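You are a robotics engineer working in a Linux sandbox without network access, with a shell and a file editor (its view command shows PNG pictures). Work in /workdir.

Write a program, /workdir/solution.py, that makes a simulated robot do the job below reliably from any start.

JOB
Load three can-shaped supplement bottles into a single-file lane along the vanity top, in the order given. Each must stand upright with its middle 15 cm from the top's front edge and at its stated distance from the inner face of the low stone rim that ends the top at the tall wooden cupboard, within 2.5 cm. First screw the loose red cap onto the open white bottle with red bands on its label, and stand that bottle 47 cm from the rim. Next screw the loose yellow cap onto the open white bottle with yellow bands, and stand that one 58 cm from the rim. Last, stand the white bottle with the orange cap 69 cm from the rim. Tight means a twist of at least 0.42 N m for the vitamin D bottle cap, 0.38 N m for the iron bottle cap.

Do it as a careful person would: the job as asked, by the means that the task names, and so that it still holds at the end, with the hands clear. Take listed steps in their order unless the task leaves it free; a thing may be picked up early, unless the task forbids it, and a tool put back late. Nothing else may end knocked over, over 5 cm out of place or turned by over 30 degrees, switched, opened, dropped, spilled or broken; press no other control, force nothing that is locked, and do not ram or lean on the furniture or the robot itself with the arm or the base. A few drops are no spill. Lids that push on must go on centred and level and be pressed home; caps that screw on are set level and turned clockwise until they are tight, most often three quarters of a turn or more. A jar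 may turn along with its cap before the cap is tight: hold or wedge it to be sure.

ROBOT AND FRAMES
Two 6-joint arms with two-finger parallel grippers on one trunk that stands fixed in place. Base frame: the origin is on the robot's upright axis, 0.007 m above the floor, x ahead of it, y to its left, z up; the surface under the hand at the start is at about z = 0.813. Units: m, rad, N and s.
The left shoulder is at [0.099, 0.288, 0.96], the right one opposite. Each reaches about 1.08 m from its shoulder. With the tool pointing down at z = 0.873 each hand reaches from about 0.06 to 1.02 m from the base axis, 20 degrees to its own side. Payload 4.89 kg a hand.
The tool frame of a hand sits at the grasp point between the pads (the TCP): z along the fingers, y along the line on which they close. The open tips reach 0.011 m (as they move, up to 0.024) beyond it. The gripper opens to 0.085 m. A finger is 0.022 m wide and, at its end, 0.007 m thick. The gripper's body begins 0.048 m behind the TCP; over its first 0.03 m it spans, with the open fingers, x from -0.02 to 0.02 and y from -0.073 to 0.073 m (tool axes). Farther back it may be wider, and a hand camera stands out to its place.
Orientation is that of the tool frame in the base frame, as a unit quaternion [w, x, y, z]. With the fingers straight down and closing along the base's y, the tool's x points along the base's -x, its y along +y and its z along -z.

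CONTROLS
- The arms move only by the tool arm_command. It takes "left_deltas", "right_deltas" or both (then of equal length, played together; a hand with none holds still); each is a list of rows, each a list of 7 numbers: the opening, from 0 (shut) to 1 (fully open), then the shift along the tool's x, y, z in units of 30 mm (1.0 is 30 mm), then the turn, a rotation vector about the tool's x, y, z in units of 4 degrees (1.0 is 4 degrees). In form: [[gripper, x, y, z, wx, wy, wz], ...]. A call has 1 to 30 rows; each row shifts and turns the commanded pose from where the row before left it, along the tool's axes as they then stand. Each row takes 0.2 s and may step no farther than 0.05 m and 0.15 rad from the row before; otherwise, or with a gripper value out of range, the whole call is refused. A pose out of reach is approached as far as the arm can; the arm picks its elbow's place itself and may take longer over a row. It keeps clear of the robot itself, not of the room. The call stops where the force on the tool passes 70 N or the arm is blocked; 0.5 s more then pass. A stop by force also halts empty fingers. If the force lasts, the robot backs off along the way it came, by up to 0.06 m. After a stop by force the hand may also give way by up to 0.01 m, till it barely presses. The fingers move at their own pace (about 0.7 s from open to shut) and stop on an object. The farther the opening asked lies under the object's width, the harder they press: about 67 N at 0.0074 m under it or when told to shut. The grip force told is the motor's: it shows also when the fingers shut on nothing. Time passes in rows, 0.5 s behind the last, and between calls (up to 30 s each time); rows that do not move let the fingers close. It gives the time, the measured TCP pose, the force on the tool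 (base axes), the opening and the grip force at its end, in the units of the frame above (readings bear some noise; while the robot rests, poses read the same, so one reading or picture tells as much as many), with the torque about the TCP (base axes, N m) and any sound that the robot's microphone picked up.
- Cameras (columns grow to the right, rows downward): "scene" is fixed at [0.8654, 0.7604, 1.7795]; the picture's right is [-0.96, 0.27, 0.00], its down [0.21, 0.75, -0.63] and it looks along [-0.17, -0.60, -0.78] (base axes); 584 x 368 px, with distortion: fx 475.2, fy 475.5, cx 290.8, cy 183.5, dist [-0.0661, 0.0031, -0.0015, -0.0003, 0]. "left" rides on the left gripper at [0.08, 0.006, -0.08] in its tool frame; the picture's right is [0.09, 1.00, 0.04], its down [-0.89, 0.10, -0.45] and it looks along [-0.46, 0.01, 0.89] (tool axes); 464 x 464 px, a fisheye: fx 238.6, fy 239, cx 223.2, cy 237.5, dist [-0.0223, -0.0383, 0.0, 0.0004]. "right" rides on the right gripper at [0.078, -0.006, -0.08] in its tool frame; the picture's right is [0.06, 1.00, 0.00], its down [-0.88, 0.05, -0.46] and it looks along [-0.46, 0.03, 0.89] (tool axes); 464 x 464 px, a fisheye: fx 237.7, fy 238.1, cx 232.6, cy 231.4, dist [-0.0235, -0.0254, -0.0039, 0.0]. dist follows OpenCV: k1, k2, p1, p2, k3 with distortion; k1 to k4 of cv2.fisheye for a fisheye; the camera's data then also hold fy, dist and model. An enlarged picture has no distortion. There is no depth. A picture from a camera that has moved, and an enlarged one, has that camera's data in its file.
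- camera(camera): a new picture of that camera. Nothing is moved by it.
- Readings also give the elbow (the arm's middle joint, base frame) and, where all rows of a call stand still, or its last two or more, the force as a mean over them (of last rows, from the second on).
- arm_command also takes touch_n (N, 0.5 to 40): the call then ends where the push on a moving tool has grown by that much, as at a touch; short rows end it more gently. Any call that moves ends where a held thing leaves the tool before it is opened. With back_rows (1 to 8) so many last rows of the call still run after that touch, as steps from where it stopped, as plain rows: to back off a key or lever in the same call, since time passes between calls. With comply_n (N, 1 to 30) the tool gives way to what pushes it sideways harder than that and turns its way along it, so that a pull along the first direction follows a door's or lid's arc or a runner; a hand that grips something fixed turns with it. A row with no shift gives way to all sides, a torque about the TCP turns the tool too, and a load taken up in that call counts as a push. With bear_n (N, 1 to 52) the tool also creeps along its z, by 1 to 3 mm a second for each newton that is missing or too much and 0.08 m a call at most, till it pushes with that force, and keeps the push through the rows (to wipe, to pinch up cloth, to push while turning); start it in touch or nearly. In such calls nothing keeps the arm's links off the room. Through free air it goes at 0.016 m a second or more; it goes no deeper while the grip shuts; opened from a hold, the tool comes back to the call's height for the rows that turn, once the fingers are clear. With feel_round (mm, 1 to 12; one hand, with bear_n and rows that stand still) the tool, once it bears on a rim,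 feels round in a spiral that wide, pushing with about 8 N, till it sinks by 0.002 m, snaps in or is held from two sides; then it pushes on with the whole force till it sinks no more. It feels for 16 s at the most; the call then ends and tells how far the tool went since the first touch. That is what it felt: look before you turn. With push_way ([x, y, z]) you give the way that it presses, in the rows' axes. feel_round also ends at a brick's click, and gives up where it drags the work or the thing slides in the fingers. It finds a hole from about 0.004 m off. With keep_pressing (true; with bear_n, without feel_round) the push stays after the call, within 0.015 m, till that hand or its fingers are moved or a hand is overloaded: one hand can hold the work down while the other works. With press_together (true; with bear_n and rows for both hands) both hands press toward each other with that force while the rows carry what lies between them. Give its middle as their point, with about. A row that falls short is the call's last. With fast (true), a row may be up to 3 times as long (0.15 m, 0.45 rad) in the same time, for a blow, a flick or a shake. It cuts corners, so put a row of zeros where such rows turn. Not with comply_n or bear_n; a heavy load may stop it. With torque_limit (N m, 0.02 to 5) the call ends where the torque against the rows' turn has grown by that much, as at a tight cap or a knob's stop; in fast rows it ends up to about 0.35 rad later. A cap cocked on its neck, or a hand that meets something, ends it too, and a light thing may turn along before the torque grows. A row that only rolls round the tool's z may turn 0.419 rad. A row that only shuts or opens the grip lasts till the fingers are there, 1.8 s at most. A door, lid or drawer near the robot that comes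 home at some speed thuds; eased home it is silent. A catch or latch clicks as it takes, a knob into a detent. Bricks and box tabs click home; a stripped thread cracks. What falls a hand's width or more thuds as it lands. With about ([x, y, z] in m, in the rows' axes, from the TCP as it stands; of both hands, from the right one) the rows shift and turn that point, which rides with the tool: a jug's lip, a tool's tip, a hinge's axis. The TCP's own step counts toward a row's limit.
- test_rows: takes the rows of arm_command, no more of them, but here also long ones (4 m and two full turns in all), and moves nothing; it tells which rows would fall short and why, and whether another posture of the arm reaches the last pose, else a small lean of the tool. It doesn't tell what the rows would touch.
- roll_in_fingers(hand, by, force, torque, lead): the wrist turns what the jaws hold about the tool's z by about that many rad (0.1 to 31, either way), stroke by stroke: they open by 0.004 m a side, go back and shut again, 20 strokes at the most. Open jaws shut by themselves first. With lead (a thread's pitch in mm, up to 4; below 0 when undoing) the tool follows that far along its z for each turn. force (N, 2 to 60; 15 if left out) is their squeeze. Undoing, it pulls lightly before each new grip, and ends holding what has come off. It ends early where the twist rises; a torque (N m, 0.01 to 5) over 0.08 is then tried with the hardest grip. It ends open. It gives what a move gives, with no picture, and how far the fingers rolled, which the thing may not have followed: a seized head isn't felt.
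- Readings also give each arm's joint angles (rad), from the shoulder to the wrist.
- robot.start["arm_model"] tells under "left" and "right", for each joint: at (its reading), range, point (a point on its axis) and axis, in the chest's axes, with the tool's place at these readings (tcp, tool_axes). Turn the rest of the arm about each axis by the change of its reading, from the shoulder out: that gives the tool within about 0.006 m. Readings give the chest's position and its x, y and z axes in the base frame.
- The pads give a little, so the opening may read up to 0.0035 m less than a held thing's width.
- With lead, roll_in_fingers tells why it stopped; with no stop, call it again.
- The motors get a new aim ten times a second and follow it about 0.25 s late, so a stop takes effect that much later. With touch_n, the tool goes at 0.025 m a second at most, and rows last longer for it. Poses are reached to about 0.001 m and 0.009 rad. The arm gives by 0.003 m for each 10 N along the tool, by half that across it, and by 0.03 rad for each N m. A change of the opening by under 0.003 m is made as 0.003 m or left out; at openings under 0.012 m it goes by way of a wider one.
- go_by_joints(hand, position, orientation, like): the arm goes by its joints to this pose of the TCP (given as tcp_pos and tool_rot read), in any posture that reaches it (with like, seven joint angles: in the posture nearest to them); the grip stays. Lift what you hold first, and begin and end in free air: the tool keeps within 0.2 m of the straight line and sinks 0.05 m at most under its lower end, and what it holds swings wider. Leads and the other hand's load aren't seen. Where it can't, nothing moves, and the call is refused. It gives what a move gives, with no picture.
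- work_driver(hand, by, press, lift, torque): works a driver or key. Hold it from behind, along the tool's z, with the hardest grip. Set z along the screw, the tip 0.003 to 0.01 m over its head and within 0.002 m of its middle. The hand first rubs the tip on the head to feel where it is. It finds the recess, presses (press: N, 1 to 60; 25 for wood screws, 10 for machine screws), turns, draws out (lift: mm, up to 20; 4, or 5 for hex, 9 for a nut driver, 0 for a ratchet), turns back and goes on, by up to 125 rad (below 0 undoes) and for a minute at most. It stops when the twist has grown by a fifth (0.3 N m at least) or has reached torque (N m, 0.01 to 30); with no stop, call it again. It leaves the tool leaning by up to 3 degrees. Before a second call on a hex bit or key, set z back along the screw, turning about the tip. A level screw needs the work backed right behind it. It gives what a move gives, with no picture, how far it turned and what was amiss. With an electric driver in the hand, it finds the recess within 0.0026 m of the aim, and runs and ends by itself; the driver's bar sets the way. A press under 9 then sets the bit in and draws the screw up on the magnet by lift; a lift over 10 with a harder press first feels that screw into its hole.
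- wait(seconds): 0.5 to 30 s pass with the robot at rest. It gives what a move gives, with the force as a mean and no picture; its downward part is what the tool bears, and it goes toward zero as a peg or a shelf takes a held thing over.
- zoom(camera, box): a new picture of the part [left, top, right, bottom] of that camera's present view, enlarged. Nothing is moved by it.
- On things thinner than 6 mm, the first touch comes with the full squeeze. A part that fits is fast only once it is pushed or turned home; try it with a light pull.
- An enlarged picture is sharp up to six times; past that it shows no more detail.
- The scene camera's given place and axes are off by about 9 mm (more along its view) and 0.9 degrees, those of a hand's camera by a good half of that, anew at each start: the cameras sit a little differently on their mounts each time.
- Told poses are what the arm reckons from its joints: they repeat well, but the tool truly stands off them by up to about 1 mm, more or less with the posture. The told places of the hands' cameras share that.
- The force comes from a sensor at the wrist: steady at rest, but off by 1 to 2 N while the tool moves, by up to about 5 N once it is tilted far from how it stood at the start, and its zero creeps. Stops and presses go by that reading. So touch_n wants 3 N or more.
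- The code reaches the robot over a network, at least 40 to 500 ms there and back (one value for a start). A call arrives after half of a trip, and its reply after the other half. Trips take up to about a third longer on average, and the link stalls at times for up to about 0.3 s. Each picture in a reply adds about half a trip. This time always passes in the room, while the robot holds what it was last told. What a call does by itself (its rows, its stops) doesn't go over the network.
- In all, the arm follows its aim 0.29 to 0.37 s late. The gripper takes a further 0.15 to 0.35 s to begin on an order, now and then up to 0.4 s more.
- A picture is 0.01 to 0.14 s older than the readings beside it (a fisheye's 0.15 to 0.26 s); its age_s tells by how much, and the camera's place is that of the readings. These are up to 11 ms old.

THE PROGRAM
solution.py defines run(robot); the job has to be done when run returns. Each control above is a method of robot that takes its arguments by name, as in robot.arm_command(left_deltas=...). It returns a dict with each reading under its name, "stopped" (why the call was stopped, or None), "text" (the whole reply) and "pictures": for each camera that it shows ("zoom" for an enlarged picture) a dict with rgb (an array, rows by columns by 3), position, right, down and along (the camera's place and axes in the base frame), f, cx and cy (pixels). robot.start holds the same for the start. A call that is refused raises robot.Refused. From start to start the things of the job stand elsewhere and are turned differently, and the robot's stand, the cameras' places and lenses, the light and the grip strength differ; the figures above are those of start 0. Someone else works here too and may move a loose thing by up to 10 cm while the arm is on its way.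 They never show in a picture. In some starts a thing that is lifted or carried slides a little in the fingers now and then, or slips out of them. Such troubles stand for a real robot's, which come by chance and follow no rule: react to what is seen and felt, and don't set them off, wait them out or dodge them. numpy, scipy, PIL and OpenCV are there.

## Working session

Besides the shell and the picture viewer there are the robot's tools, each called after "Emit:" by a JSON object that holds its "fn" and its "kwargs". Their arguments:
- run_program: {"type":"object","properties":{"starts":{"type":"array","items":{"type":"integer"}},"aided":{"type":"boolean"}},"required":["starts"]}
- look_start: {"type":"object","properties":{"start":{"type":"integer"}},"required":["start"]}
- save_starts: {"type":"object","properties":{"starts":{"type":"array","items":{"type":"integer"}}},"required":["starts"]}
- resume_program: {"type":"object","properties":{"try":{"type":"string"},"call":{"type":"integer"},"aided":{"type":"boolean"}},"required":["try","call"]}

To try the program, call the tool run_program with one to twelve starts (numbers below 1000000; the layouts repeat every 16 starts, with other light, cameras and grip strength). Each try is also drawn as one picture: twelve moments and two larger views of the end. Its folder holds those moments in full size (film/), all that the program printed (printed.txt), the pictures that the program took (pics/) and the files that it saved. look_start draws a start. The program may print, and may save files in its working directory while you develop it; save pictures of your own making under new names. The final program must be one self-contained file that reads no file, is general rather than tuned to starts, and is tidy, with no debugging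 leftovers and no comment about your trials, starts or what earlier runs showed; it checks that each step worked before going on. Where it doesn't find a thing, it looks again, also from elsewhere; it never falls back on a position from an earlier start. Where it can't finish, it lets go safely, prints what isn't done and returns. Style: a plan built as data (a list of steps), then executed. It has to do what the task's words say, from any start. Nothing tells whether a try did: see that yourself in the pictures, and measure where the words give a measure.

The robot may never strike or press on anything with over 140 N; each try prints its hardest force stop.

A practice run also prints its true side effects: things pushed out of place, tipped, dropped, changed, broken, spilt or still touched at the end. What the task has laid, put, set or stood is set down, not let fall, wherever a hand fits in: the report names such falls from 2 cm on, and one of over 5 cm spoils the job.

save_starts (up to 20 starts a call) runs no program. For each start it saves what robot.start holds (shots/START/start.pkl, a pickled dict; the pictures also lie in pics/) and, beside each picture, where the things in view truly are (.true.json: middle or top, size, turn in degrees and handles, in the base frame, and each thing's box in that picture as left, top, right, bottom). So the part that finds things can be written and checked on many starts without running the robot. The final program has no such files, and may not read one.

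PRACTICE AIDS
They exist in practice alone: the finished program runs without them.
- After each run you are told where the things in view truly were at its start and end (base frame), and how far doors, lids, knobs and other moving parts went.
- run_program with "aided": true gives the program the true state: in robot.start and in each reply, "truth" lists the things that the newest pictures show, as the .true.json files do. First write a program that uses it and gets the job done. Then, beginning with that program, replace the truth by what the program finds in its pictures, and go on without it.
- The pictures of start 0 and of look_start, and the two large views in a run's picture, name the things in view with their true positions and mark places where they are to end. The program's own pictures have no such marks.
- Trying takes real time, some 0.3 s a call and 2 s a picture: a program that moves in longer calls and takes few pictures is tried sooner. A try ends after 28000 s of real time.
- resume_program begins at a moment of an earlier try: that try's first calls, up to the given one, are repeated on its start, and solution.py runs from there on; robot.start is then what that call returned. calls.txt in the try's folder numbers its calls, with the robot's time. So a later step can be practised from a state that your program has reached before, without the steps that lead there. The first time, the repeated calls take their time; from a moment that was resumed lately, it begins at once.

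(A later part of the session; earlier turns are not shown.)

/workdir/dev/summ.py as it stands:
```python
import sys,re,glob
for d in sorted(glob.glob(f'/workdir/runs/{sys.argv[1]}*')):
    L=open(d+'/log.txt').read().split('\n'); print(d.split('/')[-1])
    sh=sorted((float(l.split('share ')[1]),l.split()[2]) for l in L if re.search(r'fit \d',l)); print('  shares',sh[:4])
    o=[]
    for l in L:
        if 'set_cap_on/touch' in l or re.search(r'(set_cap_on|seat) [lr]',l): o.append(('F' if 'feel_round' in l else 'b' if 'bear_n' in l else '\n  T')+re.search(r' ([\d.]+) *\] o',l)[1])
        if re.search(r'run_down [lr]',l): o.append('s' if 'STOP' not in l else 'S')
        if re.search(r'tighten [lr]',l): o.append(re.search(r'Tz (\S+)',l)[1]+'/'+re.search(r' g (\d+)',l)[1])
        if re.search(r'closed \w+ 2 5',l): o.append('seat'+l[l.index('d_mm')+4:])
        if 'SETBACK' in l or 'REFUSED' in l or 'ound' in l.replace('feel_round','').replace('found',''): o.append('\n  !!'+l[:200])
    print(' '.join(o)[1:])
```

```bash
cd /workdir && ls && cat mk.sh && python dev/summ.py 018; wc -l parts/*
```

```text
dev
log.txt
mk.sh
parts
pics
runs
shots
solution.py
start0
view
#!/bin/bash
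cd /workdir; cat parts/*.py "$@" > solution.py; python -c "import solution" && wc -l solution.py
018_start400
  shares [(1.0, '0'), (1.0, '1'), (1.0, '10'), (1.0, '11')]
  T0.9104 b0.9103 s s s S 0.42/38 0.52/38 0.66/38 seat [ 0.4 -0.3  0.9] r 0.0218 tilt 1.9 share 1.0 
  T0.9238 b0.9179 s s s S 0.24/38 0.26/38 0.28/38 0.29/38 0.3/38 0.31/38 0.32/38 0.34/38 0.34/38 0.36/37 0.35/37 0.36/38 0.35/38 0.35/38 0.35/38 0.54/38 0.54/38 0.68/38 seat [ 0.1 -0.   0.3] r 0.024 tilt 1.5 share 1.0
018_start401
  shares [(0.92, '35'), (1.0, '0'), (1.0, '1'), (1.0, '10')]
  !! 251.0 SETBACK the red cap slid in the fingers 
  T0.9143 b0.9085 s s s S 0.25/85 0.27/86 0.27/85 0.3/85 0.33/85 0.34/85 0.34/85 0.35/85 0.37/86 0.39/85 0.39/85 0.39/85 0.39/85 0.38/85 0.35/85 0.4/85 0.38/85 0.39/85 0.39/85 0.46/85 0.54/86 0.68/85 seat [-0.4 -0.3  0.5] r 0.0217 tilt 0.6 share 1.0 
  T0.916 b0.9158 s s s S 0.24/85 0.25/86 0.25/85 0.28/85 0.3/85 0.31/85 0.32/85 0.31/85 0.32/85 0.31/85 0.29/85 0.3/85 0.49/85 0.65/85 seat [0.2 0.1 1.1] r 0.0239 tilt 1.5 share 1.0
018_start403
  shares [(0.89, '10'), (0.92, '14'), (0.97, '25'), (0.98, '30')]
  T0.9056 b0.9054 s s s S 0.04/38 0.34/37 0.55/37 0.65/37 seat [ 0.5  0.2 -0.4] r 0.0218 tilt 0.2 share 0.89 
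  T0.9243 b0.9241 F0.9183 s s s S 0.25/38 0.5/37 0.63/37 seat [ 1.2  0.2 -0.1] r 0.024 tilt 0.2 share 1.0
018_start404
  shares [(0.89, '22'), (0.89, '29'), (1.0, '0'), (1.0, '1')]
  T0.933 b0.9286 s s s S 0.31/87 0.31/87 0.32/87 0.35/87 0.36/88 0.36/87 0.37/88 0.37/87 0.39/88 0.41/88 0.39/88 0.44/87 0.45/88 0.45/87 0.47/88 0.47/86 0.48/87 0.47/87 0.49/87 0.49/87 0.51/87 0.53/87 0.52/87 0.53/88 0.53/87 seat [ 0.4 -0.5  1. ] r 0.0217 tilt 2.1 share 1.0 
  T0.9399 b0.9397 F0.9342 s s s S 0.33/87 0.34/87 0.36/87 0.41/87 0.44/86 0.47/87 0.46/87 0.51/87 0.51/87 0.53/87 0.55/87 0.54/87 0.56/87 0.56/87 0.57/87 0.59/87 0.59/87 0.6/86 0.61/87 0.64/87 0.64/87 0.66/87 seat [0.5 0.9 1. ] r 0.0238 tilt 2.9 share 1.0
018_start405
  shares [(0.85, '14'), (0.88, '10'), (1.0, '0'), (1.0, '1')]
  T0.9241 b0.9239 F0.9185 s s s S 0.23/41 0.24/42 0.26/42 0.26/41 0.26/41 0.3/41 0.31/41 0.33/41 0.35/42 0.34/41 0.35/42 0.36/41 0.35/41 0.36/41 0.37/41 0.37/41 0.39/41 0.38/41 0.37/41 0.37/41 0.47/41 0.63/41 seat [-0.6  0.3 -0.2] r 0.0218 tilt 1.5 share 0.88 
  T0.9242 b0.9241 s s s S 0.24/42 0.25/42 0.26/41 0.26/42 0.26/41 0.29/41 0.28/42 0.6/42 0.6/42 0.65/42 0.62/41 0.62/42 0.61/42 0.6/42 0.57/41 0.55/42 0.53/42 0.51/42 0.49/42 0.45/42 0.39/42 0.36/41 0.29/42 0.14/42 0.09/42 seat [0.6 0.3 0.1] r 0.024 tilt 1.8 share 1.0
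018_start408
  shares [(0.87, '22'), (0.92, '33'), (0.94, '18'), (1.0, '0')]
  T0.917 b0.9169 F0.9113 s s s S 0.36/93 0.49/93 0.65/93 seat [-0.7  0.4 -1.1] r 0.0217 tilt 1.0 share 1.0 
  T0.9249 b0.9196 s s s S 0.51/93 0.66/93 seat [-0.1 -1.  -0.7] r 0.0239 tilt 1.5 share 1.0
018_start412
  shares [(0.98, '25'), (1.0, '0'), (1.0, '1'), (1.0, '10')]
  T0.9226 b0.9223 F0.9167 s s s S 0.48/88 0.53/88 0.66/88 seat [0.6 0.1 0. ] r 0.0218 tilt 0.9 share 1.0 
  T0.9241 b0.924 s s s S 0.6/88 0.69/88 seat [ 0.5 -0.6  0.2] r 0.0238 tilt 1.4 share 1.0
018_start413
  shares [(0.78, '12'), (0.85, '8'), (0.86, '13'), (0.86, '7')]
  T0.9158 b0.9143 F0.91 s s s S 0.21/73 0.22/74 0.23/74 0.22/73 0.23/74 0.22/73 0.23/73 0.36/73 0.56/74 0.68/74 seat [ 0.8  0.2 -0.2] r 0.0218 tilt 2.4 share 0.99 
  T0.9226 b0.9223 F0.9167 s s s S 0.25/65 0.26/65 0.26/65 0.25/65 0.28/65 0.29/65 0.26/65 0.48/65 0.52/64 0.67/65 seat [-0.3 -0.9 -0.4] r 0.0238 tilt 0.9 share 1.0
   19 parts/10_head.py
   70 parts/20_geometry.py
  217 parts/30_views.py
  338 parts/40_find.py
  234 parts/50_arm.py
  307 parts/60_room.py
  428 parts/70_work.py
   65 parts/80_plan.py
 1678 total
```

```bash
cd /workdir && cat runs/018_start401/log.txt | cut -c1-220 | head -150
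```

```text
 146.4 #77 survey/find_frame/glide r [ 0.8001 -0.26    1.1598] o 0.0851 g 0.0 F [1.4, -1.0, 1.6] Tz -0.13  
 149.3 #79 survey/find_frame/glide r [ 0.7999 -0.1593  1.0804] o 0.0851 g 0.2 F [1.3, -1.4, 1.5] Tz -0.11  
 152.0 #81 survey/find_frame/glide r [ 0.7404 -0.2198  1.12  ] o 0.0851 g 0.0 F [1.3, -1.0, 1.7] Tz -0.13  
 152.0 fit  open  35 4 top [0.5495 0.0787 0.8904] d_mm [-0.5  1.2  1.9] r 0.0165 tilt 0.0 share 0.96
 152.0 fit  open  35 4 top [0.5176 0.2992 0.898 ] d_mm [ 0.1 -0.8  0.5] r 0.0186 tilt 0.0 share 0.98
 152.0 fit  closed  35 4 top [ 0.9543 -0.1021  0.8887] d_mm [-0.7  0.4  6.2] r 0.022 tilt 0.0 share 1.0
 152.0 fit  open  35 4 top [ 0.6167 -0.4491  0.8744] d_mm [-0.8  0.9 -2. ] r 0.028 tilt 0.0 share 0.36
 152.0 fit  cap  35 4 top [0.7141 0.2107 0.8231] d_mm [1.6 0.7 3.6] r 0.0239 tilt 0.0 share 1.0
 152.0 fit  cap  35 4 top [0.7116 0.09   0.8228] d_mm [1.6 0.  3.4] r 0.0217 tilt 0.0 share 1.0
 152.0 fit  cap  35 4 top [ 1.0868 -0.2018  0.8335] d_mm [-3.2  0.7  8.1] r 0.0114 tilt 0.0 share 0.39
 152.0 fit  cap  35 4 top [1.0771 0.4209 0.8185] d_mm [ 2.1  0.9 -0.9] r 0.0257 tilt 0.0 share 0.77
 152.0 fit  cap  35 4 top [0.575  0.5875 0.8195] d_mm [0. 0. 0.] r 0.0145 tilt 0.0 share 0.0
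 152.0 fit  cap  35 4 top [1.0425 0.3225 0.8195] d_mm [0. 0. 0.] r 0.0145 tilt 0.0 share 0.0
 152.0 fit  cap  35 4 top [0.5375 0.7025 0.8195] d_mm [0. 0. 0.] r 0.016 tilt 0.0 share 0.0
 152.0 fit  cap  35 4 top [ 0.7391 -0.4093  0.8147] d_mm [ 1.6 -1.8 -4.8] r 0.0144 tilt 0.0 share 0.25
 152.0 fit  cap  35 4 top [ 1.0164 -0.1963  0.8186] d_mm [ 3.9  1.2 -0.8] r 0.0151 tilt 0.0 share 0.05
 152.0 fit  cap  35 4 top [1.2794 0.2761 0.8195] d_mm [86.9 -1.4  0. ] r 0.0903 tilt 0.0 share 0.05
 152.0 fit  cap  35 4 top [ 1.1121 -0.1275  0.8293] d_mm [2.1 5.  6.8] r 0.0075 tilt 0.0 share 0.34
 152.0 fit  cap  35 4 top [ 0.7874 -0.3614  0.8116] d_mm [  2.4   6.1 -16.9] r 0.0208 tilt 0.0 share 0.09
 152.0 fit  cap  35 4 top [1.0273 0.2176 0.8366] d_mm [-2.7 -2.4  8.2] r 0.0247 tilt 0.0 share 0.53
 152.0 fit  cap  35 4 top [ 0.532  -0.1034  0.8169] d_mm [ 2.  -5.9 -2.5] r 0.0174 tilt 0.0 share 0.0
 152.0 ROOM [ 0.51   -0.7258  0.8105] 1.2603 {'red bottle': ('open', [0.549, 0.079, 0.89]), 'yellow bottle': ('open', [0.518, 0.299, 0.898]), 'orange bottle': ('closed', [0.954, -0.102, 0.889]), 'yellow cap': ('cap', [0.
 171.6 #83 survey/park/swing r [ 0.3799 -0.3999  1.1501] o 0.0851 g 0.1 F [0.2, -0.1, 0.3] Tz -0.01  
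 178.3 #85 take/come_near/swing l [0.5004 0.1275 1.0202] o 0.0851 g 0.0 F [3.2, 0.3, 2.5] Tz -0.22  
 181.4 #87 take/come_near/jaws l [0.5007 0.1276 1.0203] o 0.0743 g 0.1 F [3.2, 0.7, 2.1] Tz -0.25  
 184.0 #88 take/come_near/glide l [0.5008 0.1273 0.9504] o 0.0743 g 0.0 F [2.9, 0.3, 2.0] Tz -0.19  
 184.0 fit 0 open red 1 2 top [0.5495 0.0787 0.8904] d_mm [ 0. -0.  0.] r 0.0165 tilt 0.0 share 1.0
 187.9 #90 take/ease/glide l [0.5168 0.1123 0.9153] o 0.0743 g 0.1 F [2.8, 0.6, 2.2] Tz -0.2 {'touch_n': 6} 
 187.9 fit 1 open red 1 2 top [0.5495 0.0787 0.8904] d_mm [-0. -0.  0.] r 0.0165 tilt 0.0 share 1.0
 193.2 #92 take/ease/glide l [0.5468 0.082  0.8521] o 0.0743 g 0.1 F [2.7, 0.4, 2.2] Tz -0.18 {'touch_n': 6} 
 195.2 #93 take/ease/glide l [0.5467 0.0819 0.8501] o 0.0743 g 0.1 F [3.2, 0.4, 2.4] Tz -0.23 {'touch_n': 6} 
 195.2 fit 2 open red 1 2 top [0.549  0.0775 0.8904] d_mm [-0.5 -1.2  0. ] r 0.0165 tilt 0.0 share 1.0
 197.4 #95 take/grip/jaws l [0.5467 0.0819 0.8501] o 0.0533 g 0.0 F [3.1, 0.4, 1.9] Tz -0.21  
 199.4 #96 take/grip/jaws l [0.5467 0.082  0.8502] o 0.0475 g 42.9 F [2.9, 0.4, 2.4] Tz -0.21  
 202.8 #97 find_mouth/come_near/swing r [0.5491 0.0792 1.0206] o 0.0851 g 0.0 F [0.3, -0.3, 0.1] Tz -0.01  
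 206.0 #99 find_mouth/come_near/jaws r [0.5494 0.0787 1.0207] o 0.0612 g 0.2 F [0.2, -0.3, 0.0] Tz -0.01  
 208.0 #100 find_mouth/come_near/glide r [0.5496 0.0787 1.0018] o 0.0612 g 0.1 F [0.0, -0.4, 0.1] Tz 0.0  
 212.4 #101 screw_on/find_mouth/glide r [0.5495 0.0786 0.9366] o 0.0612 g 0.0 F [0.0, 0.0, -0.4] Tz -0.01  
 217.1 #103 screw_on/find_mouth/glide r [0.5491 0.0787 0.9367] o 0.0612 g 0.1 F [0.2, 0.0, -0.9] Tz 0.01  
 217.1 fit 3 open red 2 4 top [0.5497 0.0794 0.8911] d_mm [0.7 1.9 0.7] r 0.0171 tilt 0.0 share 1.0
 219.8 #105 screw_on/set_cap_on/glide r [0.5501 0.0786 1.0205] o 0.0612 g 0.1 F [0.0, -0.3, -0.7] Tz -0.01  
 221.6 #106 take/come_near/swing r [0.7113 0.0897 1.0201] o 0.0612 g 0.0 F [-0.5, -0.1, -0.3] Tz 0.01  
 224.2 #108 take/come_near/jaws r [0.7112 0.0897 1.02  ] o 0.0612 g 0.1 F [-0.5, 0.3, -0.2] Tz 0.01  
 227.0 #109 take/come_near/glide r [0.712  0.0899 0.9353] o 0.0612 g 0.0 F [-0.3, -0.2, 0.1] Tz -0.01  
 227.0 fit 5 cap red 1 2 top [0.7106 0.0904 0.8228] d_mm [-0.9  0.4  0. ] r 0.0217 tilt 0.0 share 1.0
 230.7 #111 take/ease/glide r [0.7103 0.0908 0.8989] o 0.0612 g 0.1 F [0.5, 0.4, -0.1] Tz 0.0 {'touch_n': 6} 
 230.7 fit 6 cap red 1 2 top [0.7106 0.0904 0.8228] d_mm [ 0. -0.  0.] r 0.0217 tilt 0.0 share 1.0
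 235.4 #113 take/ease/glide r [0.7103 0.0912 0.8337] o 0.0612 g 0.0 F [0.2, 0.1, -0.3] Tz 0.01 {'touch_n': 6} 
 237.4 #114 take/ease/glide r [0.7113 0.0903 0.8344] o 0.0612 g 0.0 F [0.3, 0.4, 0.0] Tz -0.02 {'touch_n': 6} 
 237.4 fit 7 cap red 1 2 top [0.7106 0.0904 0.8228] d_mm [0. 0. 0.] r 0.0217 tilt 0.0 share 1.0
 239.5 #116 take/grip/jaws r [0.7112 0.0903 0.8345] o 0.0481 g 0.1 F [0.1, 0.4, 0.2] Tz -0.03  
 241.5 #117 take/grip/jaws r [0.7112 0.0903 0.8346] o 0.0436 g 51.2 F [0.0, 0.5, 0.1] Tz -0.02  
 241.5 fit 8 cap red 1 2 top [0.7106 0.0904 0.8228] d_mm [ 0. -0.  0.] r 0.0217 tilt 0.0 share 1.0
 248.4 #119 screw_on/set_cap_on/bear r [0.5493 0.0792 0.9381] o 0.0436 g 50.6 F [0.0, -0.3, -0.3] Tz -0.01  
 251.0 #120 set_cap_on/ease/glide r [0.5504 0.0797 0.9227] o 0.0436 g 50.3 F [0.0, 0.1, 0.0] Tz 0.0 {'touch_n': 6} 
 251.0 fit 9 cap red 1 2 top [0.5499 0.08   0.9066] d_mm [-0.   0.7 -4.3] r 0.0217 tilt 0.0 share 1.0
 251.0 SETBACK the red cap slid in the fingers
 256.7 #122 work_through/let_go/put_back r [0.7105 0.091  0.9373] o 0.0436 g 50.7 F [-0.4, -0.2, -0.3] Tz -0.03  
 263.5 #123 put_back/set_down/touch r [0.7101 0.0913 0.8778] o 0.0436 g 51.1 F [0.1, -0.2, 0.1] Tz 0.0 {'touch_n': 4} 
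 268.6 #124 put_back/set_down/touch r [0.7107 0.0906 0.8395] o 0.0436 g 50.2 F [-0.1, -0.1, -0.2] Tz 0.0 {'touch_n': 4} STOP the force on the tool changed by as much as was asked; the commanded pose now lies on the row's
 271.6 #126 put_back/set_down/jaws r [0.7107 0.0907 0.8395] o 0.0504 g 0.1 F [0.0, -0.1, -0.2] Tz -0.01  
 273.5 #127 let_go/withdraw/jaws r [0.7106 0.0907 0.8395] o 0.0612 g 0.0 F [-0.2, 0.1, 0.0] Tz -0.01  
 276.6 #128 let_go/withdraw/glide r [0.7104 0.0909 0.9342] o 0.0612 g 0.1 F [0.3, -0.1, -0.2] Tz -0.04  
 279.0 #129 let_go/withdraw/glide r [0.7103 0.0909 1.0203] o 0.0612 g 0.0 F [-0.3, 0.1, -0.4] Tz -0.03  
 280.8 #130 let_go/withdraw/jaws l [0.5466 0.082  0.8502] o 0.0533 g 0.2 F [2.9, 0.5, 2.4] Tz -0.21  
 282.6 #131 let_go/withdraw/jaws l [0.5466 0.082  0.8502] o 0.074 g 0.1 F [3.0, 0.4, 2.5] Tz -0.21  
 286.0 #132 let_go/withdraw/glide l [0.4992 0.1281 0.95  ] o 0.0743 g 0.1 F [3.1, 0.8, 2.2] Tz -0.28  
 288.2 #133 let_go/withdraw/glide l [0.4998 0.128  1.021 ] o 0.074 g 0.0 F [2.9, 0.9, 2.0] Tz -0.28  
 416.1 fit  open  35 4 top [0.5502 0.0791 0.8905] d_mm [ 0.2 -0.9  2. ] r 0.0166 tilt 0.0 share 0.99
 416.1 fit  closed  35 4 top [ 0.9544 -0.1021  0.8888] d_mm [-0.6  0.4  6.3] r 0.0219 tilt 0.0 share 1.0
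 416.1 fit  open  35 4 top [0.5177 0.2992 0.8982] d_mm [ 0.2 -0.8  0.7] r 0.0186 tilt 0.0 share 0.98
 416.1 fit  open  35 4 top [ 0.6171 -0.4528  0.8754] d_mm [-0.4 -2.8 -1.1] r 0.0275 tilt 0.0 share 0.29
 416.1 fit  open  35 4 top [ 1.142  -0.0164  0.8923] d_mm [-3.   1.1  0.9] r 0.0123 tilt 0.0 share 0.5
 416.1 fit  open  35 4 top [1.3125 0.136  0.8872] d_mm [122.5  43.5   1.7] r 0.1471 tilt 0.0 share 0.25
 416.1 fit  cap  35 4 top [0.7142 0.2106 0.823 ] d_mm [1.7 0.6 3.5] r 0.0239 tilt 0.0 share 1.0
 416.1 fit  cap  35 4 top [0.7108 0.091  0.8227] d_mm [0.8 1.  3.2] r 0.0217 tilt 0.0 share 0.99
 416.1 fit  cap  35 4 top [1.0774 0.4208 0.8188] d_mm [ 2.4  0.8 -0.7] r 0.0255 tilt 0.0 share 0.72
 416.1 fit  cap  35 4 top [ 1.0881 -0.201   0.8315] d_mm [-1.9  1.5  3.1] r 0.0132 tilt 0.0 share 0.41
 416.1 fit  cap  35 4 top [0.5325 0.7025 0.8195] d_mm [0. 0. 0.] r 0.0175 tilt 0.0 share 0.0
 416.1 fit  cap  35 4 top [1.04   0.3225 0.8195] d_mm [0. 0. 0.] r 0.0145 tilt 0.0 share 0.0
 416.1 fit  cap  35 4 top [0.7658 0.6211 0.8254] d_mm [ 3.3 -3.9  5.9] r 0.009 tilt 0.0 share 0.1
 416.1 fit  cap  35 4 top [ 1.1128 -0.1273  0.8302] d_mm [2.8 5.2 4.8] r 0.0067 tilt 0.0 share 0.42
 416.1 fit  cap  35 4 top [ 0.7939 -0.3707  0.8126] d_mm [ 3.9 -0.7 -9.9] r 0.0129 tilt 0.0 share 0.13
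 416.1 fit  cap  35 4 top [ 0.9242 -0.0844  0.822 ] d_mm [-0.8 -1.9  2.5] r 0.0109 tilt 0.0 share 0.16
 416.1 fit  cap  35 4 top [ 1.0152 -0.1957  0.8211] d_mm [ 5.2 -0.7  1.6] r 0.0145 tilt 0.0 share 0.03
 416.1 fit  cap  35 4 top [1.1914 0.2774 0.8255] d_mm [-1.1  2.4  0. ] r 0.0223 tilt 0.0 share 0.02
 416.1 fit  cap  35 4 top [1.028  0.2183 0.836 ] d_mm [-2.  -1.7  7.6] r 0.0241 tilt 0.0 share 0.54
 416.1 fit  cap  35 4 top [0.9041 0.4289 0.8161] d_mm [-0.9 -1.1 -3.4] r 0.0226 tilt 0.0 share 0.21
 416.1 fit  cap  35 4 top [0.8858 0.223  0.8323] d_mm [ 0.8 -2.   3.9] r 0.0133 tilt 0.0 share 0.23
 416.1 fit  cap  35 4 top [ 1.005  -0.3381  0.8112] d_mm [ 5.  -0.6 -8.2] r 0.0158 tilt 0.0 share 0.0
 416.1 fit  cap  35 4 top [0.575  0.5875 0.8195] d_mm [0. 0. 0.] r 0.0145 tilt 0.0 share 0.0
 416.1 ROOM [ 0.51   -0.7258  0.8105] 1.2603 {'red bottle': ('open', [0.55, 0.079, 0.89]), 'orange bottle': ('closed', [0.954, -0.102, 0.889]), 'yellow bottle': ('open', [0.518, 0.299, 0.898]), 'yellow cap': ('cap', [0.7
 438.4 #212 survey/park/swing r [ 0.3796 -0.3997  1.1506] o 0.0851 g 0.0 F [0.2, 0.2, -0.1] Tz -0.03  
 445.2 #214 take/come_near/swing l [0.5017 0.1281 1.0201] o 0.0851 g 0.3 F [3.0, 0.3, 2.2] Tz -0.2  
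 448.1 #216 take/come_near/jaws l [0.5018 0.1281 1.0203] o 0.074 g 0.0 F [3.2, 0.2, 2.7] Tz -0.22  
 450.7 #217 take/come_near/glide l [0.501  0.1279 0.9512] o 0.074 g 0.1 F [2.9, -0.1, 2.2] Tz -0.15  
 450.7 fit 10 open red 1 2 top [0.5502 0.0791 0.8905] d_mm [-0. -0.  0.] r 0.0166 tilt 0.0 share 1.0
 454.6 #219 take/ease/glide l [0.5172 0.1114 0.9151] o 0.074 g 0.1 F [3.2, 0.1, 2.2] Tz -0.19 {'touch_n': 6} 
 454.6 fit 11 open red 1 2 top [0.5502 0.0791 0.8905] d_mm [-0. -0.  0.] r 0.0166 tilt 0.0 share 1.0
 459.9 #221 take/ease/glide l [0.5473 0.081  0.851 ] o 0.0743 g 0.1 F [3.0, 0.4, 2.1] Tz -0.19 {'touch_n': 6} 
 461.9 #222 take/ease/glide l [0.5477 0.082  0.8498] o 0.0743 g 0.2 F [2.9, 0.3, 2.1] Tz -0.17 {'touch_n': 6} 
 461.9 fit 12 open red 1 2 top [0.5492 0.0789 0.8905] d_mm [-1.  -0.2  0. ] r 0.0166 tilt 0.0 share 1.0
 464.0 #224 take/grip/jaws l [0.5477 0.082  0.8498] o 0.0533 g 0.1 F [3.1, 0.2, 2.0] Tz -0.2  
 465.8 #225 take/grip/jaws l [0.5476 0.082  0.8498] o 0.0475 g 43.0 F [3.2, 0.4, 2.3] Tz -0.23  
 469.5 #226 find_mouth/come_near/swing r [0.5501 0.0794 1.0203] o 0.0851 g 0.0 F [-0.3, -0.4, -0.3] Tz -0.01  
 472.4 #228 find_mouth/come_near/jaws r [0.5501 0.0793 1.0203] o 0.0612 g 0.1 F [-0.1, -0.4, -0.4] Tz -0.01  
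 474.4 #229 find_mouth/come_near/glide r [0.5505 0.0792 1.0027] o 0.0612 g 0.0 F [-0.5, -0.3, -0.1] Tz 0.01  
 478.8 #230 screw_on/find_mouth/glide r [0.5503 0.0793 0.9374] o 0.0612 g 0.0 F [-0.7, -0.3, -0.2] Tz 0.01  
 483.5 #232 screw_on/find_mouth/glide r [0.5497 0.0785 0.9379] o 0.0612 g 0.0 F [-0.3, 0.4, 0.0] Tz 0.01  
 483.5 fit 13 open red 2 4 top [0.5504 0.0798 0.8911] d_mm [1.2 1.  0.6] r 0.0171 tilt 0.0 share 1.0
 486.2 #234 screw_on/set_cap_on/glide r [0.5507 0.0804 1.02  ] o 0.0612 g 0.1 F [-0.1, -0.1, -0.8] Tz -0.02  
 487.9 #235 take/come_near/swing r [0.7106 0.0911 1.0206] o 0.0612 g 0.1 F [-0.8, -0.5, -0.4] Tz -0.01  
 490.5 #237 take/come_near/jaws r [0.7105 0.091  1.0205] o 0.0612 g 0.1 F [-1.0, -0.3, -0.4] Tz -0.01  
 493.3 #238 take/come_near/glide r [0.7113 0.0909 0.9348] o 0.0612 g 0.0 F [-0.7, -0.2, -0.2] Tz 0.01  
 493.3 fit 15 cap red 1 2 top [0.7099 0.0911 0.8227] d_mm [-0.9  0.1  0. ] r 0.0217 tilt 0.0 share 1.0
 497.0 #240 take/ease/glide r [0.71   0.0913 0.8994] o 0.0612 g 0.1 F [-0.7, 0.2, 0.2] Tz 0.01 {'touch_n': 6} 
 497.0 fit 16 cap red 1 2 top [0.7099 0.0911 0.8227] d_mm [0. 0. 0.] r 0.0217 tilt 0.0 share 1.0
 501.7 #242 take/ease/glide r [0.7102 0.0911 0.8341] o 0.0612 g 0.1 F [-0.6, -0.2, -0.1] Tz 0.02 {'touch_n': 6} 
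 501.7 fit 17 cap red 1 2 top [0.7099 0.0911 0.8227] d_mm [0. 0. 0.] r 0.0217 tilt 0.0 share 1.0
 503.8 #244 take/grip/jaws r [0.7103 0.091  0.8341] o 0.0484 g 0.5 F [-0.6, 0.1, -0.3] Tz 0.0  
 505.6 #245 take/grip/jaws r [0.7103 0.0911 0.8342] o 0.0436 g 51.4 F [-0.4, 0.2, -0.2] Tz 0.01  
 505.6 fit 18 cap red 1 2 top [0.7099 0.0911 0.8227] d_mm [ 0. -0.  0.] r 0.0217 tilt 0.0 share 1.0
 512.5 #247 screw_on/set_cap_on/bear r [0.5494 0.0795 0.9371] o 0.0436 g 51.1 F [-0.1, -0.5, -0.5] Tz 0.0  
 515.1 #248 set_cap_on/ease/glide r [0.5503 0.0793 0.9217] o 0.0436 g 51.1 F [-0.5, -0.1, -0.5] Tz 0.02 {'touch_n': 6} 
 515.1 fit 19 cap red 1 2 top [0.55   0.0794 0.9102] d_mm [-0.   0.1  0. ] r 0.0217 tilt 0.0 share 1.0
 518.4 #250 screw_on/set_cap_on/touch r [0.5505 0.0799 0.9143] o 0.0436 g 51.2 F [0.1, 0.0, 0.4] Tz -0.01 {'touch_n': 4} STOP the force on the tool changed by as much as was asked; the commanded pose now lies on the row'
 521.4 #252 screw_on/set_cap_on/seat r [0.5504 0.0802 0.9085] o 0.0436 g 51.2 F [-2.2, -1.2, 8.1] Tz -0.03 {'bear_n': 8} 
 526.1 #253 work_through/screw_on/run_down r [0.5504 0.0803 0.9074] o 0.0436 g 51.7 F [-0.7, -0.5, 5.6] Tz 0.03 {'bear_n': 6, 'torque_limit': 0.2} 
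 528.4 #254 run_down/wind_back/jaws r [0.5502 0.0801 0.9074] o 0.054 g 0.1 F [-0.2, 0.1, -0.6] Tz -0.01  
 532.8 #255 run_down/wind_back/glide r [0.5507 0.0801 0.9078] o 0.054 g 0.1 F [-0.2, 0.2, -0.4] Tz -0.02  
 534.8 #256 wind_back/ease/glide r [0.5502 0.0799 0.9068] o 0.054 g 0.2 F [0.0, 0.4, -0.4] Tz -0.03 {'touch_n': 6} 
 536.6 #257 wind_back/grip/jaws r [0.5502 0.0799 0.9068] o 0.0491 g 0.0 F [0.2, 0.3, -0.1] Tz -0.03  
 538.6 #258 wind_back/grip/jaws r [0.5502 0.0799 0.9069] o 0.0436 g 50.1 F [-0.1, 0.2, -0.3] Tz -0.03  
 543.8 #259 work_through/screw_on/run_down r [0.55   0.0798 0.9056] o 0.0436 g 50.2 F [-0.5, 0.1, 5.6] Tz 0.04 {'bear_n': 6, 'torque_limit': 0.2} 
 546.0 #260 run_down/wind_back/jaws r [0.5499 0.0797 0.9057] o 0.0536 g 0.3 F [-0.1, 0.3, -0.3] Tz -0.01  
 550.4 #261 run_down/wind_back/glide r [0.5497 0.0799 0.9052] o 0.0536 g 0.0 F [0.0, 0.2, -0.6] Tz -0.01  
 552.4 #262 wind_back/ease/glide r [0.5506 0.0795 0.9063] o 0.0536 g 0.0 F [-0.2, 0.3, -1.1] Tz -0.02 {'touch_n': 6} 
 554.1 #263 wind_back/grip/jaws r [0.5505 0.0795 0.9062] o 0.0484 g 0.0 F [-0.2, 0.2, -0.2] Tz -0.02  
 556.8 #264 wind_back/grip/jaws r [0.5505 0.0797 0.9064] o 0.0439 g 52.0 F [0.1, 0.6, -0.1] Tz -0.02  
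 561.2 #265 work_through/screw_on/run_down r [0.5501 0.0794 0.9052] o 0.0439 g 52.2 F [-1.5, -1.0, 6.2] Tz 0.05 {'bear_n': 6, 'torque_limit': 0.2} 
 563.4 #266 run_down/wind_back/jaws r [0.55   0.0794 0.9053] o 0.0536 g 0.3 F [-0.2, 0.0, -0.2] Tz 0.0  
 567.8 #267 run_down/wind_back/glide r [0.5506 0.0798 0.9056] o 0.0536 g 0.1 F [0.0, -0.2, -0.5] Tz 0.0  
 569.8 #268 wind_back/ease/glide r [0.5507 0.0797 0.9048] o 0.0536 g 0.0 F [-0.1, -0.2, -0.6] Tz 0.0 {'touch_n': 6} 
 571.6 #269 wind_back/grip/jaws r [0.5507 0.0798 0.9048] o 0.0488 g 0.0 F [0.1, 0.0, -0.1] Tz 0.02  
 573.5 #270 wind_back/grip/jaws r [0.5506 0.08   0.905 ] o 0.0436 g 50.6 F [0.1, 0.3, -0.1] Tz 0.02  
 576.8 #271 work_through/screw_on/run_down r [0.5502 0.0794 0.9043] o 0.0436 g 50.9 F [-0.3, 0.3, 0.3] Tz -0.27 {'bear_n': 6, 'torque_limit': 0.2} STOP the torque grew by the amount asked; the commanded pose is now the m
 578.6 #272 run_down/wind_back/jaws r [0.5502 0.0794 0.9043] o 0.0536 g 0.1 F [0.0, 0.5, -0.1] Tz 0.0  
 582.0 #273 run_down/wind_back/glide r [0.5508 0.0804 0.9069] o 0.0536 g 0.0 F [-0.5, 0.0, -0.5] Tz -0.02  
 584.0 #274 wind_back/ease/glide r [0.5503 0.0793 0.9051] o 0.0536 g 0.0 F [-0.1, -0.1, 0.0] Tz 0.0 {'touch_n': 6} 
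 585.8 #275 wind_back/grip/jaws r [0.5503 0.0793 0.9051] o 0.0484 g 0.0 F [0.0, -0.1, 0.2] Tz -0.01  
```

```bash
cd /workdir && grep -n "tighten" runs/018_start405/log.txt | cut -c1-200 | tail -45; ls runs/018_start405; tail -30 runs/018_start405/printed.txt | cut -c1-200; cat dev/summ.py
```

```text
94: 316.5 #161 work_through/screw_on/tighten r [0.5697 0.1193 0.9152] o 0.0435 g 42.6 F [0.0, 0.2, 0.0] Tz 0.35  
95: 318.0 #162 work_through/screw_on/tighten r [0.5696 0.1193 0.9151] o 0.0435 g 41.9 F [0.1, 0.4, -0.3] Tz 0.36  
96: 319.5 #163 work_through/screw_on/tighten r [0.5697 0.1193 0.9152] o 0.0435 g 41.7 F [-0.9, 0.6, 0.4] Tz 0.35  
97: 320.9 #164 work_through/screw_on/tighten r [0.5695 0.1192 0.9152] o 0.0435 g 41.4 F [0.1, 0.8, 0.4] Tz 0.36  
98: 322.5 #165 work_through/screw_on/tighten r [0.5699 0.1194 0.9151] o 0.0435 g 41.8 F [-1.8, -0.2, -0.5] Tz 0.37  
99: 323.9 #166 work_through/screw_on/tighten r [0.5697 0.1195 0.9151] o 0.0435 g 41.5 F [-0.8, -0.2, -0.2] Tz 0.37  
100: 325.4 #167 work_through/screw_on/tighten r [0.5697 0.1192 0.9151] o 0.0435 g 41.7 F [-1.1, 0.5, 0.5] Tz 0.39  
101: 326.9 #168 work_through/screw_on/tighten r [0.5696 0.1192 0.9151] o 0.0435 g 41.2 F [-0.6, 0.4, 0.4] Tz 0.38  
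102: 328.4 #169 work_through/screw_on/tighten r [0.5697 0.1192 0.9151] o 0.0435 g 41.5 F [-0.5, 0.7, 0.1] Tz 0.37  
103: 329.8 #170 work_through/screw_on/tighten r [0.5695 0.1193 0.9151] o 0.0435 g 41.7 F [-0.7, 0.6, 0.2] Tz 0.37  
104: 331.3 #171 work_through/screw_on/tighten r [0.5699 0.1191 0.9151] o 0.0435 g 41.5 F [-2.6, 1.3, -0.1] Tz 0.47  
105: 332.8 #172 work_through/screw_on/tighten r [0.5696 0.119  0.9151] o 0.0435 g 41.1 F [-1.2, 0.9, 0.4] Tz 0.63  
106: 334.4 #173 tighten/wind_back/jaws r [0.5703 0.1199 0.915 ] o 0.0536 g 0.1 F [-0.1, 0.2, 0.1] Tz 0.02  
107: 336.7 #174 tighten/wind_back/glide r [0.5696 0.1187 0.9183] o 0.0536 g 0.1 F [0.2, 0.6, -0.7] Tz 0.01  
111: 343.2 #178 screw_on/tighten/jaws l [0.5705 0.1234 0.8586] o 0.0472 g 22.6 F [3.1, 3.3, -1.4] Tz -0.27  
220: 599.5 #300 screw_on/tighten/jaws r [0.6229 0.0479 0.8592] o 0.0515 g 42.1 F [0.4, -1.7, -0.3] Tz -0.2  
221: 601.9 #302 screw_on/tighten/jaws l [0.6204 0.0508 0.922 ] o 0.048 g 42.0 F [-0.5, 0.4, -0.1] Tz 0.05  
222: 603.3 #303 work_through/screw_on/tighten l [0.6206 0.0509 0.922 ] o 0.048 g 42.0 F [0.0, 0.4, -0.5] Tz 0.24  
223: 604.8 #304 work_through/screw_on/tighten l [0.6207 0.0509 0.922 ] o 0.048 g 42.2 F [0.1, 0.8, 0.2] Tz 0.25  
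224: 606.3 #305 work_through/screw_on/tighten l [0.6207 0.0509 0.9219] o 0.048 g 41.9 F [-0.1, 0.7, -0.3] Tz 0.26  
225: 607.8 #306 work_through/screw_on/tighten l [0.6207 0.0509 0.9219] o 0.048 g 42.2 F [-0.4, 0.3, -0.1] Tz 0.26  
226: 609.2 #307 work_through/screw_on/tighten l [0.6207 0.0509 0.9219] o 0.048 g 41.7 F [-0.3, 0.4, 0.0] Tz 0.26  
227: 610.7 #308 work_through/screw_on/tighten l [0.6208 0.0509 0.9219] o 0.048 g 41.7 F [-0.5, 0.7, -0.1] Tz 0.29  
228: 612.1 #309 work_through/screw_on/tighten l [0.6208 0.0509 0.9219] o 0.048 g 42.5 F [-0.5, 0.5, -0.6] Tz 0.28  
229: 613.6 #310 work_through/screw_on/tighten l [0.6209 0.051  0.9219] o 0.048 g 42.0 F [-0.2, 0.2, 0.0] Tz 0.6  
230: 615.1 #311 work_through/screw_on/tighten l [0.6209 0.051  0.9219] o 0.048 g 42.4 F [-0.2, 0.4, -0.5] Tz 0.6  
231: 616.5 #312 work_through/screw_on/tighten l [0.6207 0.051  0.9222] o 0.048 g 42.7 F [-0.3, 0.0, -0.5] Tz 0.65  
232: 618.0 #313 work_through/screw_on/tighten l [0.6208 0.051  0.9222] o 0.048 g 41.6 F [-0.2, -0.2, -0.2] Tz 0.62  
233: 619.5 #314 work_through/screw_on/tighten l [0.6208 0.0509 0.9222] o 0.048 g 42.2 F [-0.4, 0.0, -0.2] Tz 0.62  
234: 620.9 #315 work_through/screw_on/tighten l [0.6203 0.0513 0.9223] o 0.048 g 42.2 F [1.1, -0.2, -0.3] Tz 0.61  
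235: 622.4 #316 work_through/screw_on/tighten l [0.6204 0.0512 0.9223] o 0.048 g 42.1 F [0.4, 0.2, -0.2] Tz 0.6  
236: 623.8 #317 work_through/screw_on/tighten l [0.6205 0.0511 0.9223] o 0.048 g 41.9 F [0.0, -0.2, -0.3] Tz 0.57  
237: 625.3 #318 work_through/screw_on/tighten l [0.6205 0.0511 0.9223] o 0.048 g 42.2 F [0.2, 0.0, -0.2] Tz 0.55  
238: 626.8 #319 work_through/screw_on/tighten l [0.6208 0.0509 0.9222] o 0.048 g 42.3 F [-0.1, -0.3, 0.1] Tz 0.53  
239: 628.2 #320 work_through/screw_on/tighten l [0.6202 0.0513 0.9223] o 0.048 g 42.3 F [1.3, -0.6, -0.4] Tz 0.51  
240: 629.7 #321 work_through/screw_on/tighten l [0.6203 0.0512 0.9223] o 0.048 g 42.3 F [0.4, -0.2, -0.2] Tz 0.49  
241: 631.2 #322 work_through/screw_on/tighten l [0.6204 0.0511 0.9224] o 0.048 g 42.6 F [0.1, -0.3, 0.0] Tz 0.45  
242: 632.6 #323 work_through/screw_on/tighten l [0.6206 0.0507 0.9222] o 0.048 g 42.2 F [-0.3, 0.0, -0.5] Tz 0.39  
243: 634.1 #324 work_through/screw_on/tighten l [0.6207 0.0506 0.9223] o 0.048 g 41.8 F [0.0, -0.5, -0.2] Tz 0.36  
244: 635.6 #325 work_through/screw_on/tighten l [0.6199 0.051  0.922 ] o 0.048 g 42.5 F [1.2, 0.0, -0.4] Tz 0.29  
245: 637.0 #326 work_through/screw_on/tighten l [0.6201 0.0508 0.9221] o 0.048 g 42.3 F [0.2, -0.3, 0.1] Tz 0.14  
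246: 638.5 #327 work_through/screw_on/tighten l [0.6202 0.0507 0.9221] o 0.048 g 42.1 F [0.3, 0.3, -0.3] Tz 0.09  
247: 640.4 #328 tighten/wind_back/jaws l [0.6202 0.0507 0.9221] o 0.0576 g 0.0 F [-0.3, 0.5, -0.2] Tz 0.01  
248: 642.8 #329 tighten/wind_back/glide l [0.6205 0.0505 0.9245] o 0.0576 g 0.1 F [-0.4, 0.6, -0.4] Tz 0.02  
253: 651.2 #334 screw_on/tighten/jaws r [0.6231 0.0483 0.8593] o 0.0499 g 22.2 F [0.6, -1.4, 0.0] Tz -0.05  
calls.txt
f000.jpg
f000.pkl
f001.jpg
f001.pkl
f002.jpg
f002.pkl
f003.jpg
f003.pkl
f004.jpg
f005.jpg
f005.pkl
f006.jpg
f006.pkl
f007.jpg
f007.pkl
f008.jpg
f008.pkl
f009.jpg
f009.pkl
f010.jpg
f010.pkl
f011.jpg
f012.jpg
f012.pkl
f013.jpg
f013.pkl
f014.jpg
f014.pkl
f015.jpg
f015.pkl
f016.jpg
f016.pkl
f017.jpg
f017.pkl
f018.jpg
f018.pkl
f019.jpg
f019.pkl
f020.jpg
f020.pkl
f021.jpg
f021.pkl
f022.jpg
f022.pkl
f023.jpg
f023.pkl
f024.jpg
f025.jpg
f025.pkl
f026.jpg
f026.pkl
f027.jpg
f027.pkl
f028.jpg
f028.pkl
f029.jpg
f029.pkl
f030.jpg
f030.pkl
f031.jpg
f032.jpg
f032.pkl
f033.jpg
f033.pkl
f034.jpg
f034.pkl
f035.jpg
f035.pkl
f036.jpg
f036.pkl
f037.jpg
f037.pkl
f038.jpg
f038.pkl
f039.jpg
f039.pkl
f040.jpg
f040.pkl
f041.jpg
f041.pkl
f042.jpg
f042.pkl
film
film.png
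log.txt
pics
printed.txt
room0.pkl
solution.py
survey0.pkl
Done: screw the red cap onto the bottle with red bands.
Done: stand that bottle 47 cm from the rim.
Done: screw the yellow cap onto the bottle with yellow bands.
Done: stand that bottle 58 cm from the rim.
Done: stand the bottle with the orange cap 69 cm from the rim.
All three bottles stand capped in the lane.
import sys,re,glob
for d in sorted(glob.glob(f'/workdir/runs/{sys.argv[1]}*')):
    L=open(d+'/log.txt').read().split('\n'); print(d.split('/')[-1])
    sh=sorted((float(l.split('share ')[1]),l.split()[2]) for l in L if re.search(r'fit \d',l)); print('  shares',sh[:4])
    o=[]
    for l in L:
        if 'set_cap_on/touch' in l or re.search(r'(set_cap_on|seat) [lr]',l): o.append(('F' if 'feel_round' in l else 'b' if 'bear_n' in l else '\n  T')+re.search(r' ([\d.]+) *\] o',l)[1])
        if re.search(r'run_down [lr]',l): o.append('s' if 'STOP' not in l else 'S')
        if re.search(r'tighten [lr]',l): o.append(re.search(r'Tz (\S+)',l)[1]+'/'+re.search(r' g (\d+)',l)[1])
        if re.search(r'closed \w+ 2 5',l): o.append('seat'+l[l.index('d_mm')+4:])
        if 'SETBACK' in l or 'REFUSED' in l or 'ound' in l.replace('feel_round','').replace('found',''): o.append('\n  !!'+l[:200])
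    print(' '.join(o)[1:])
```

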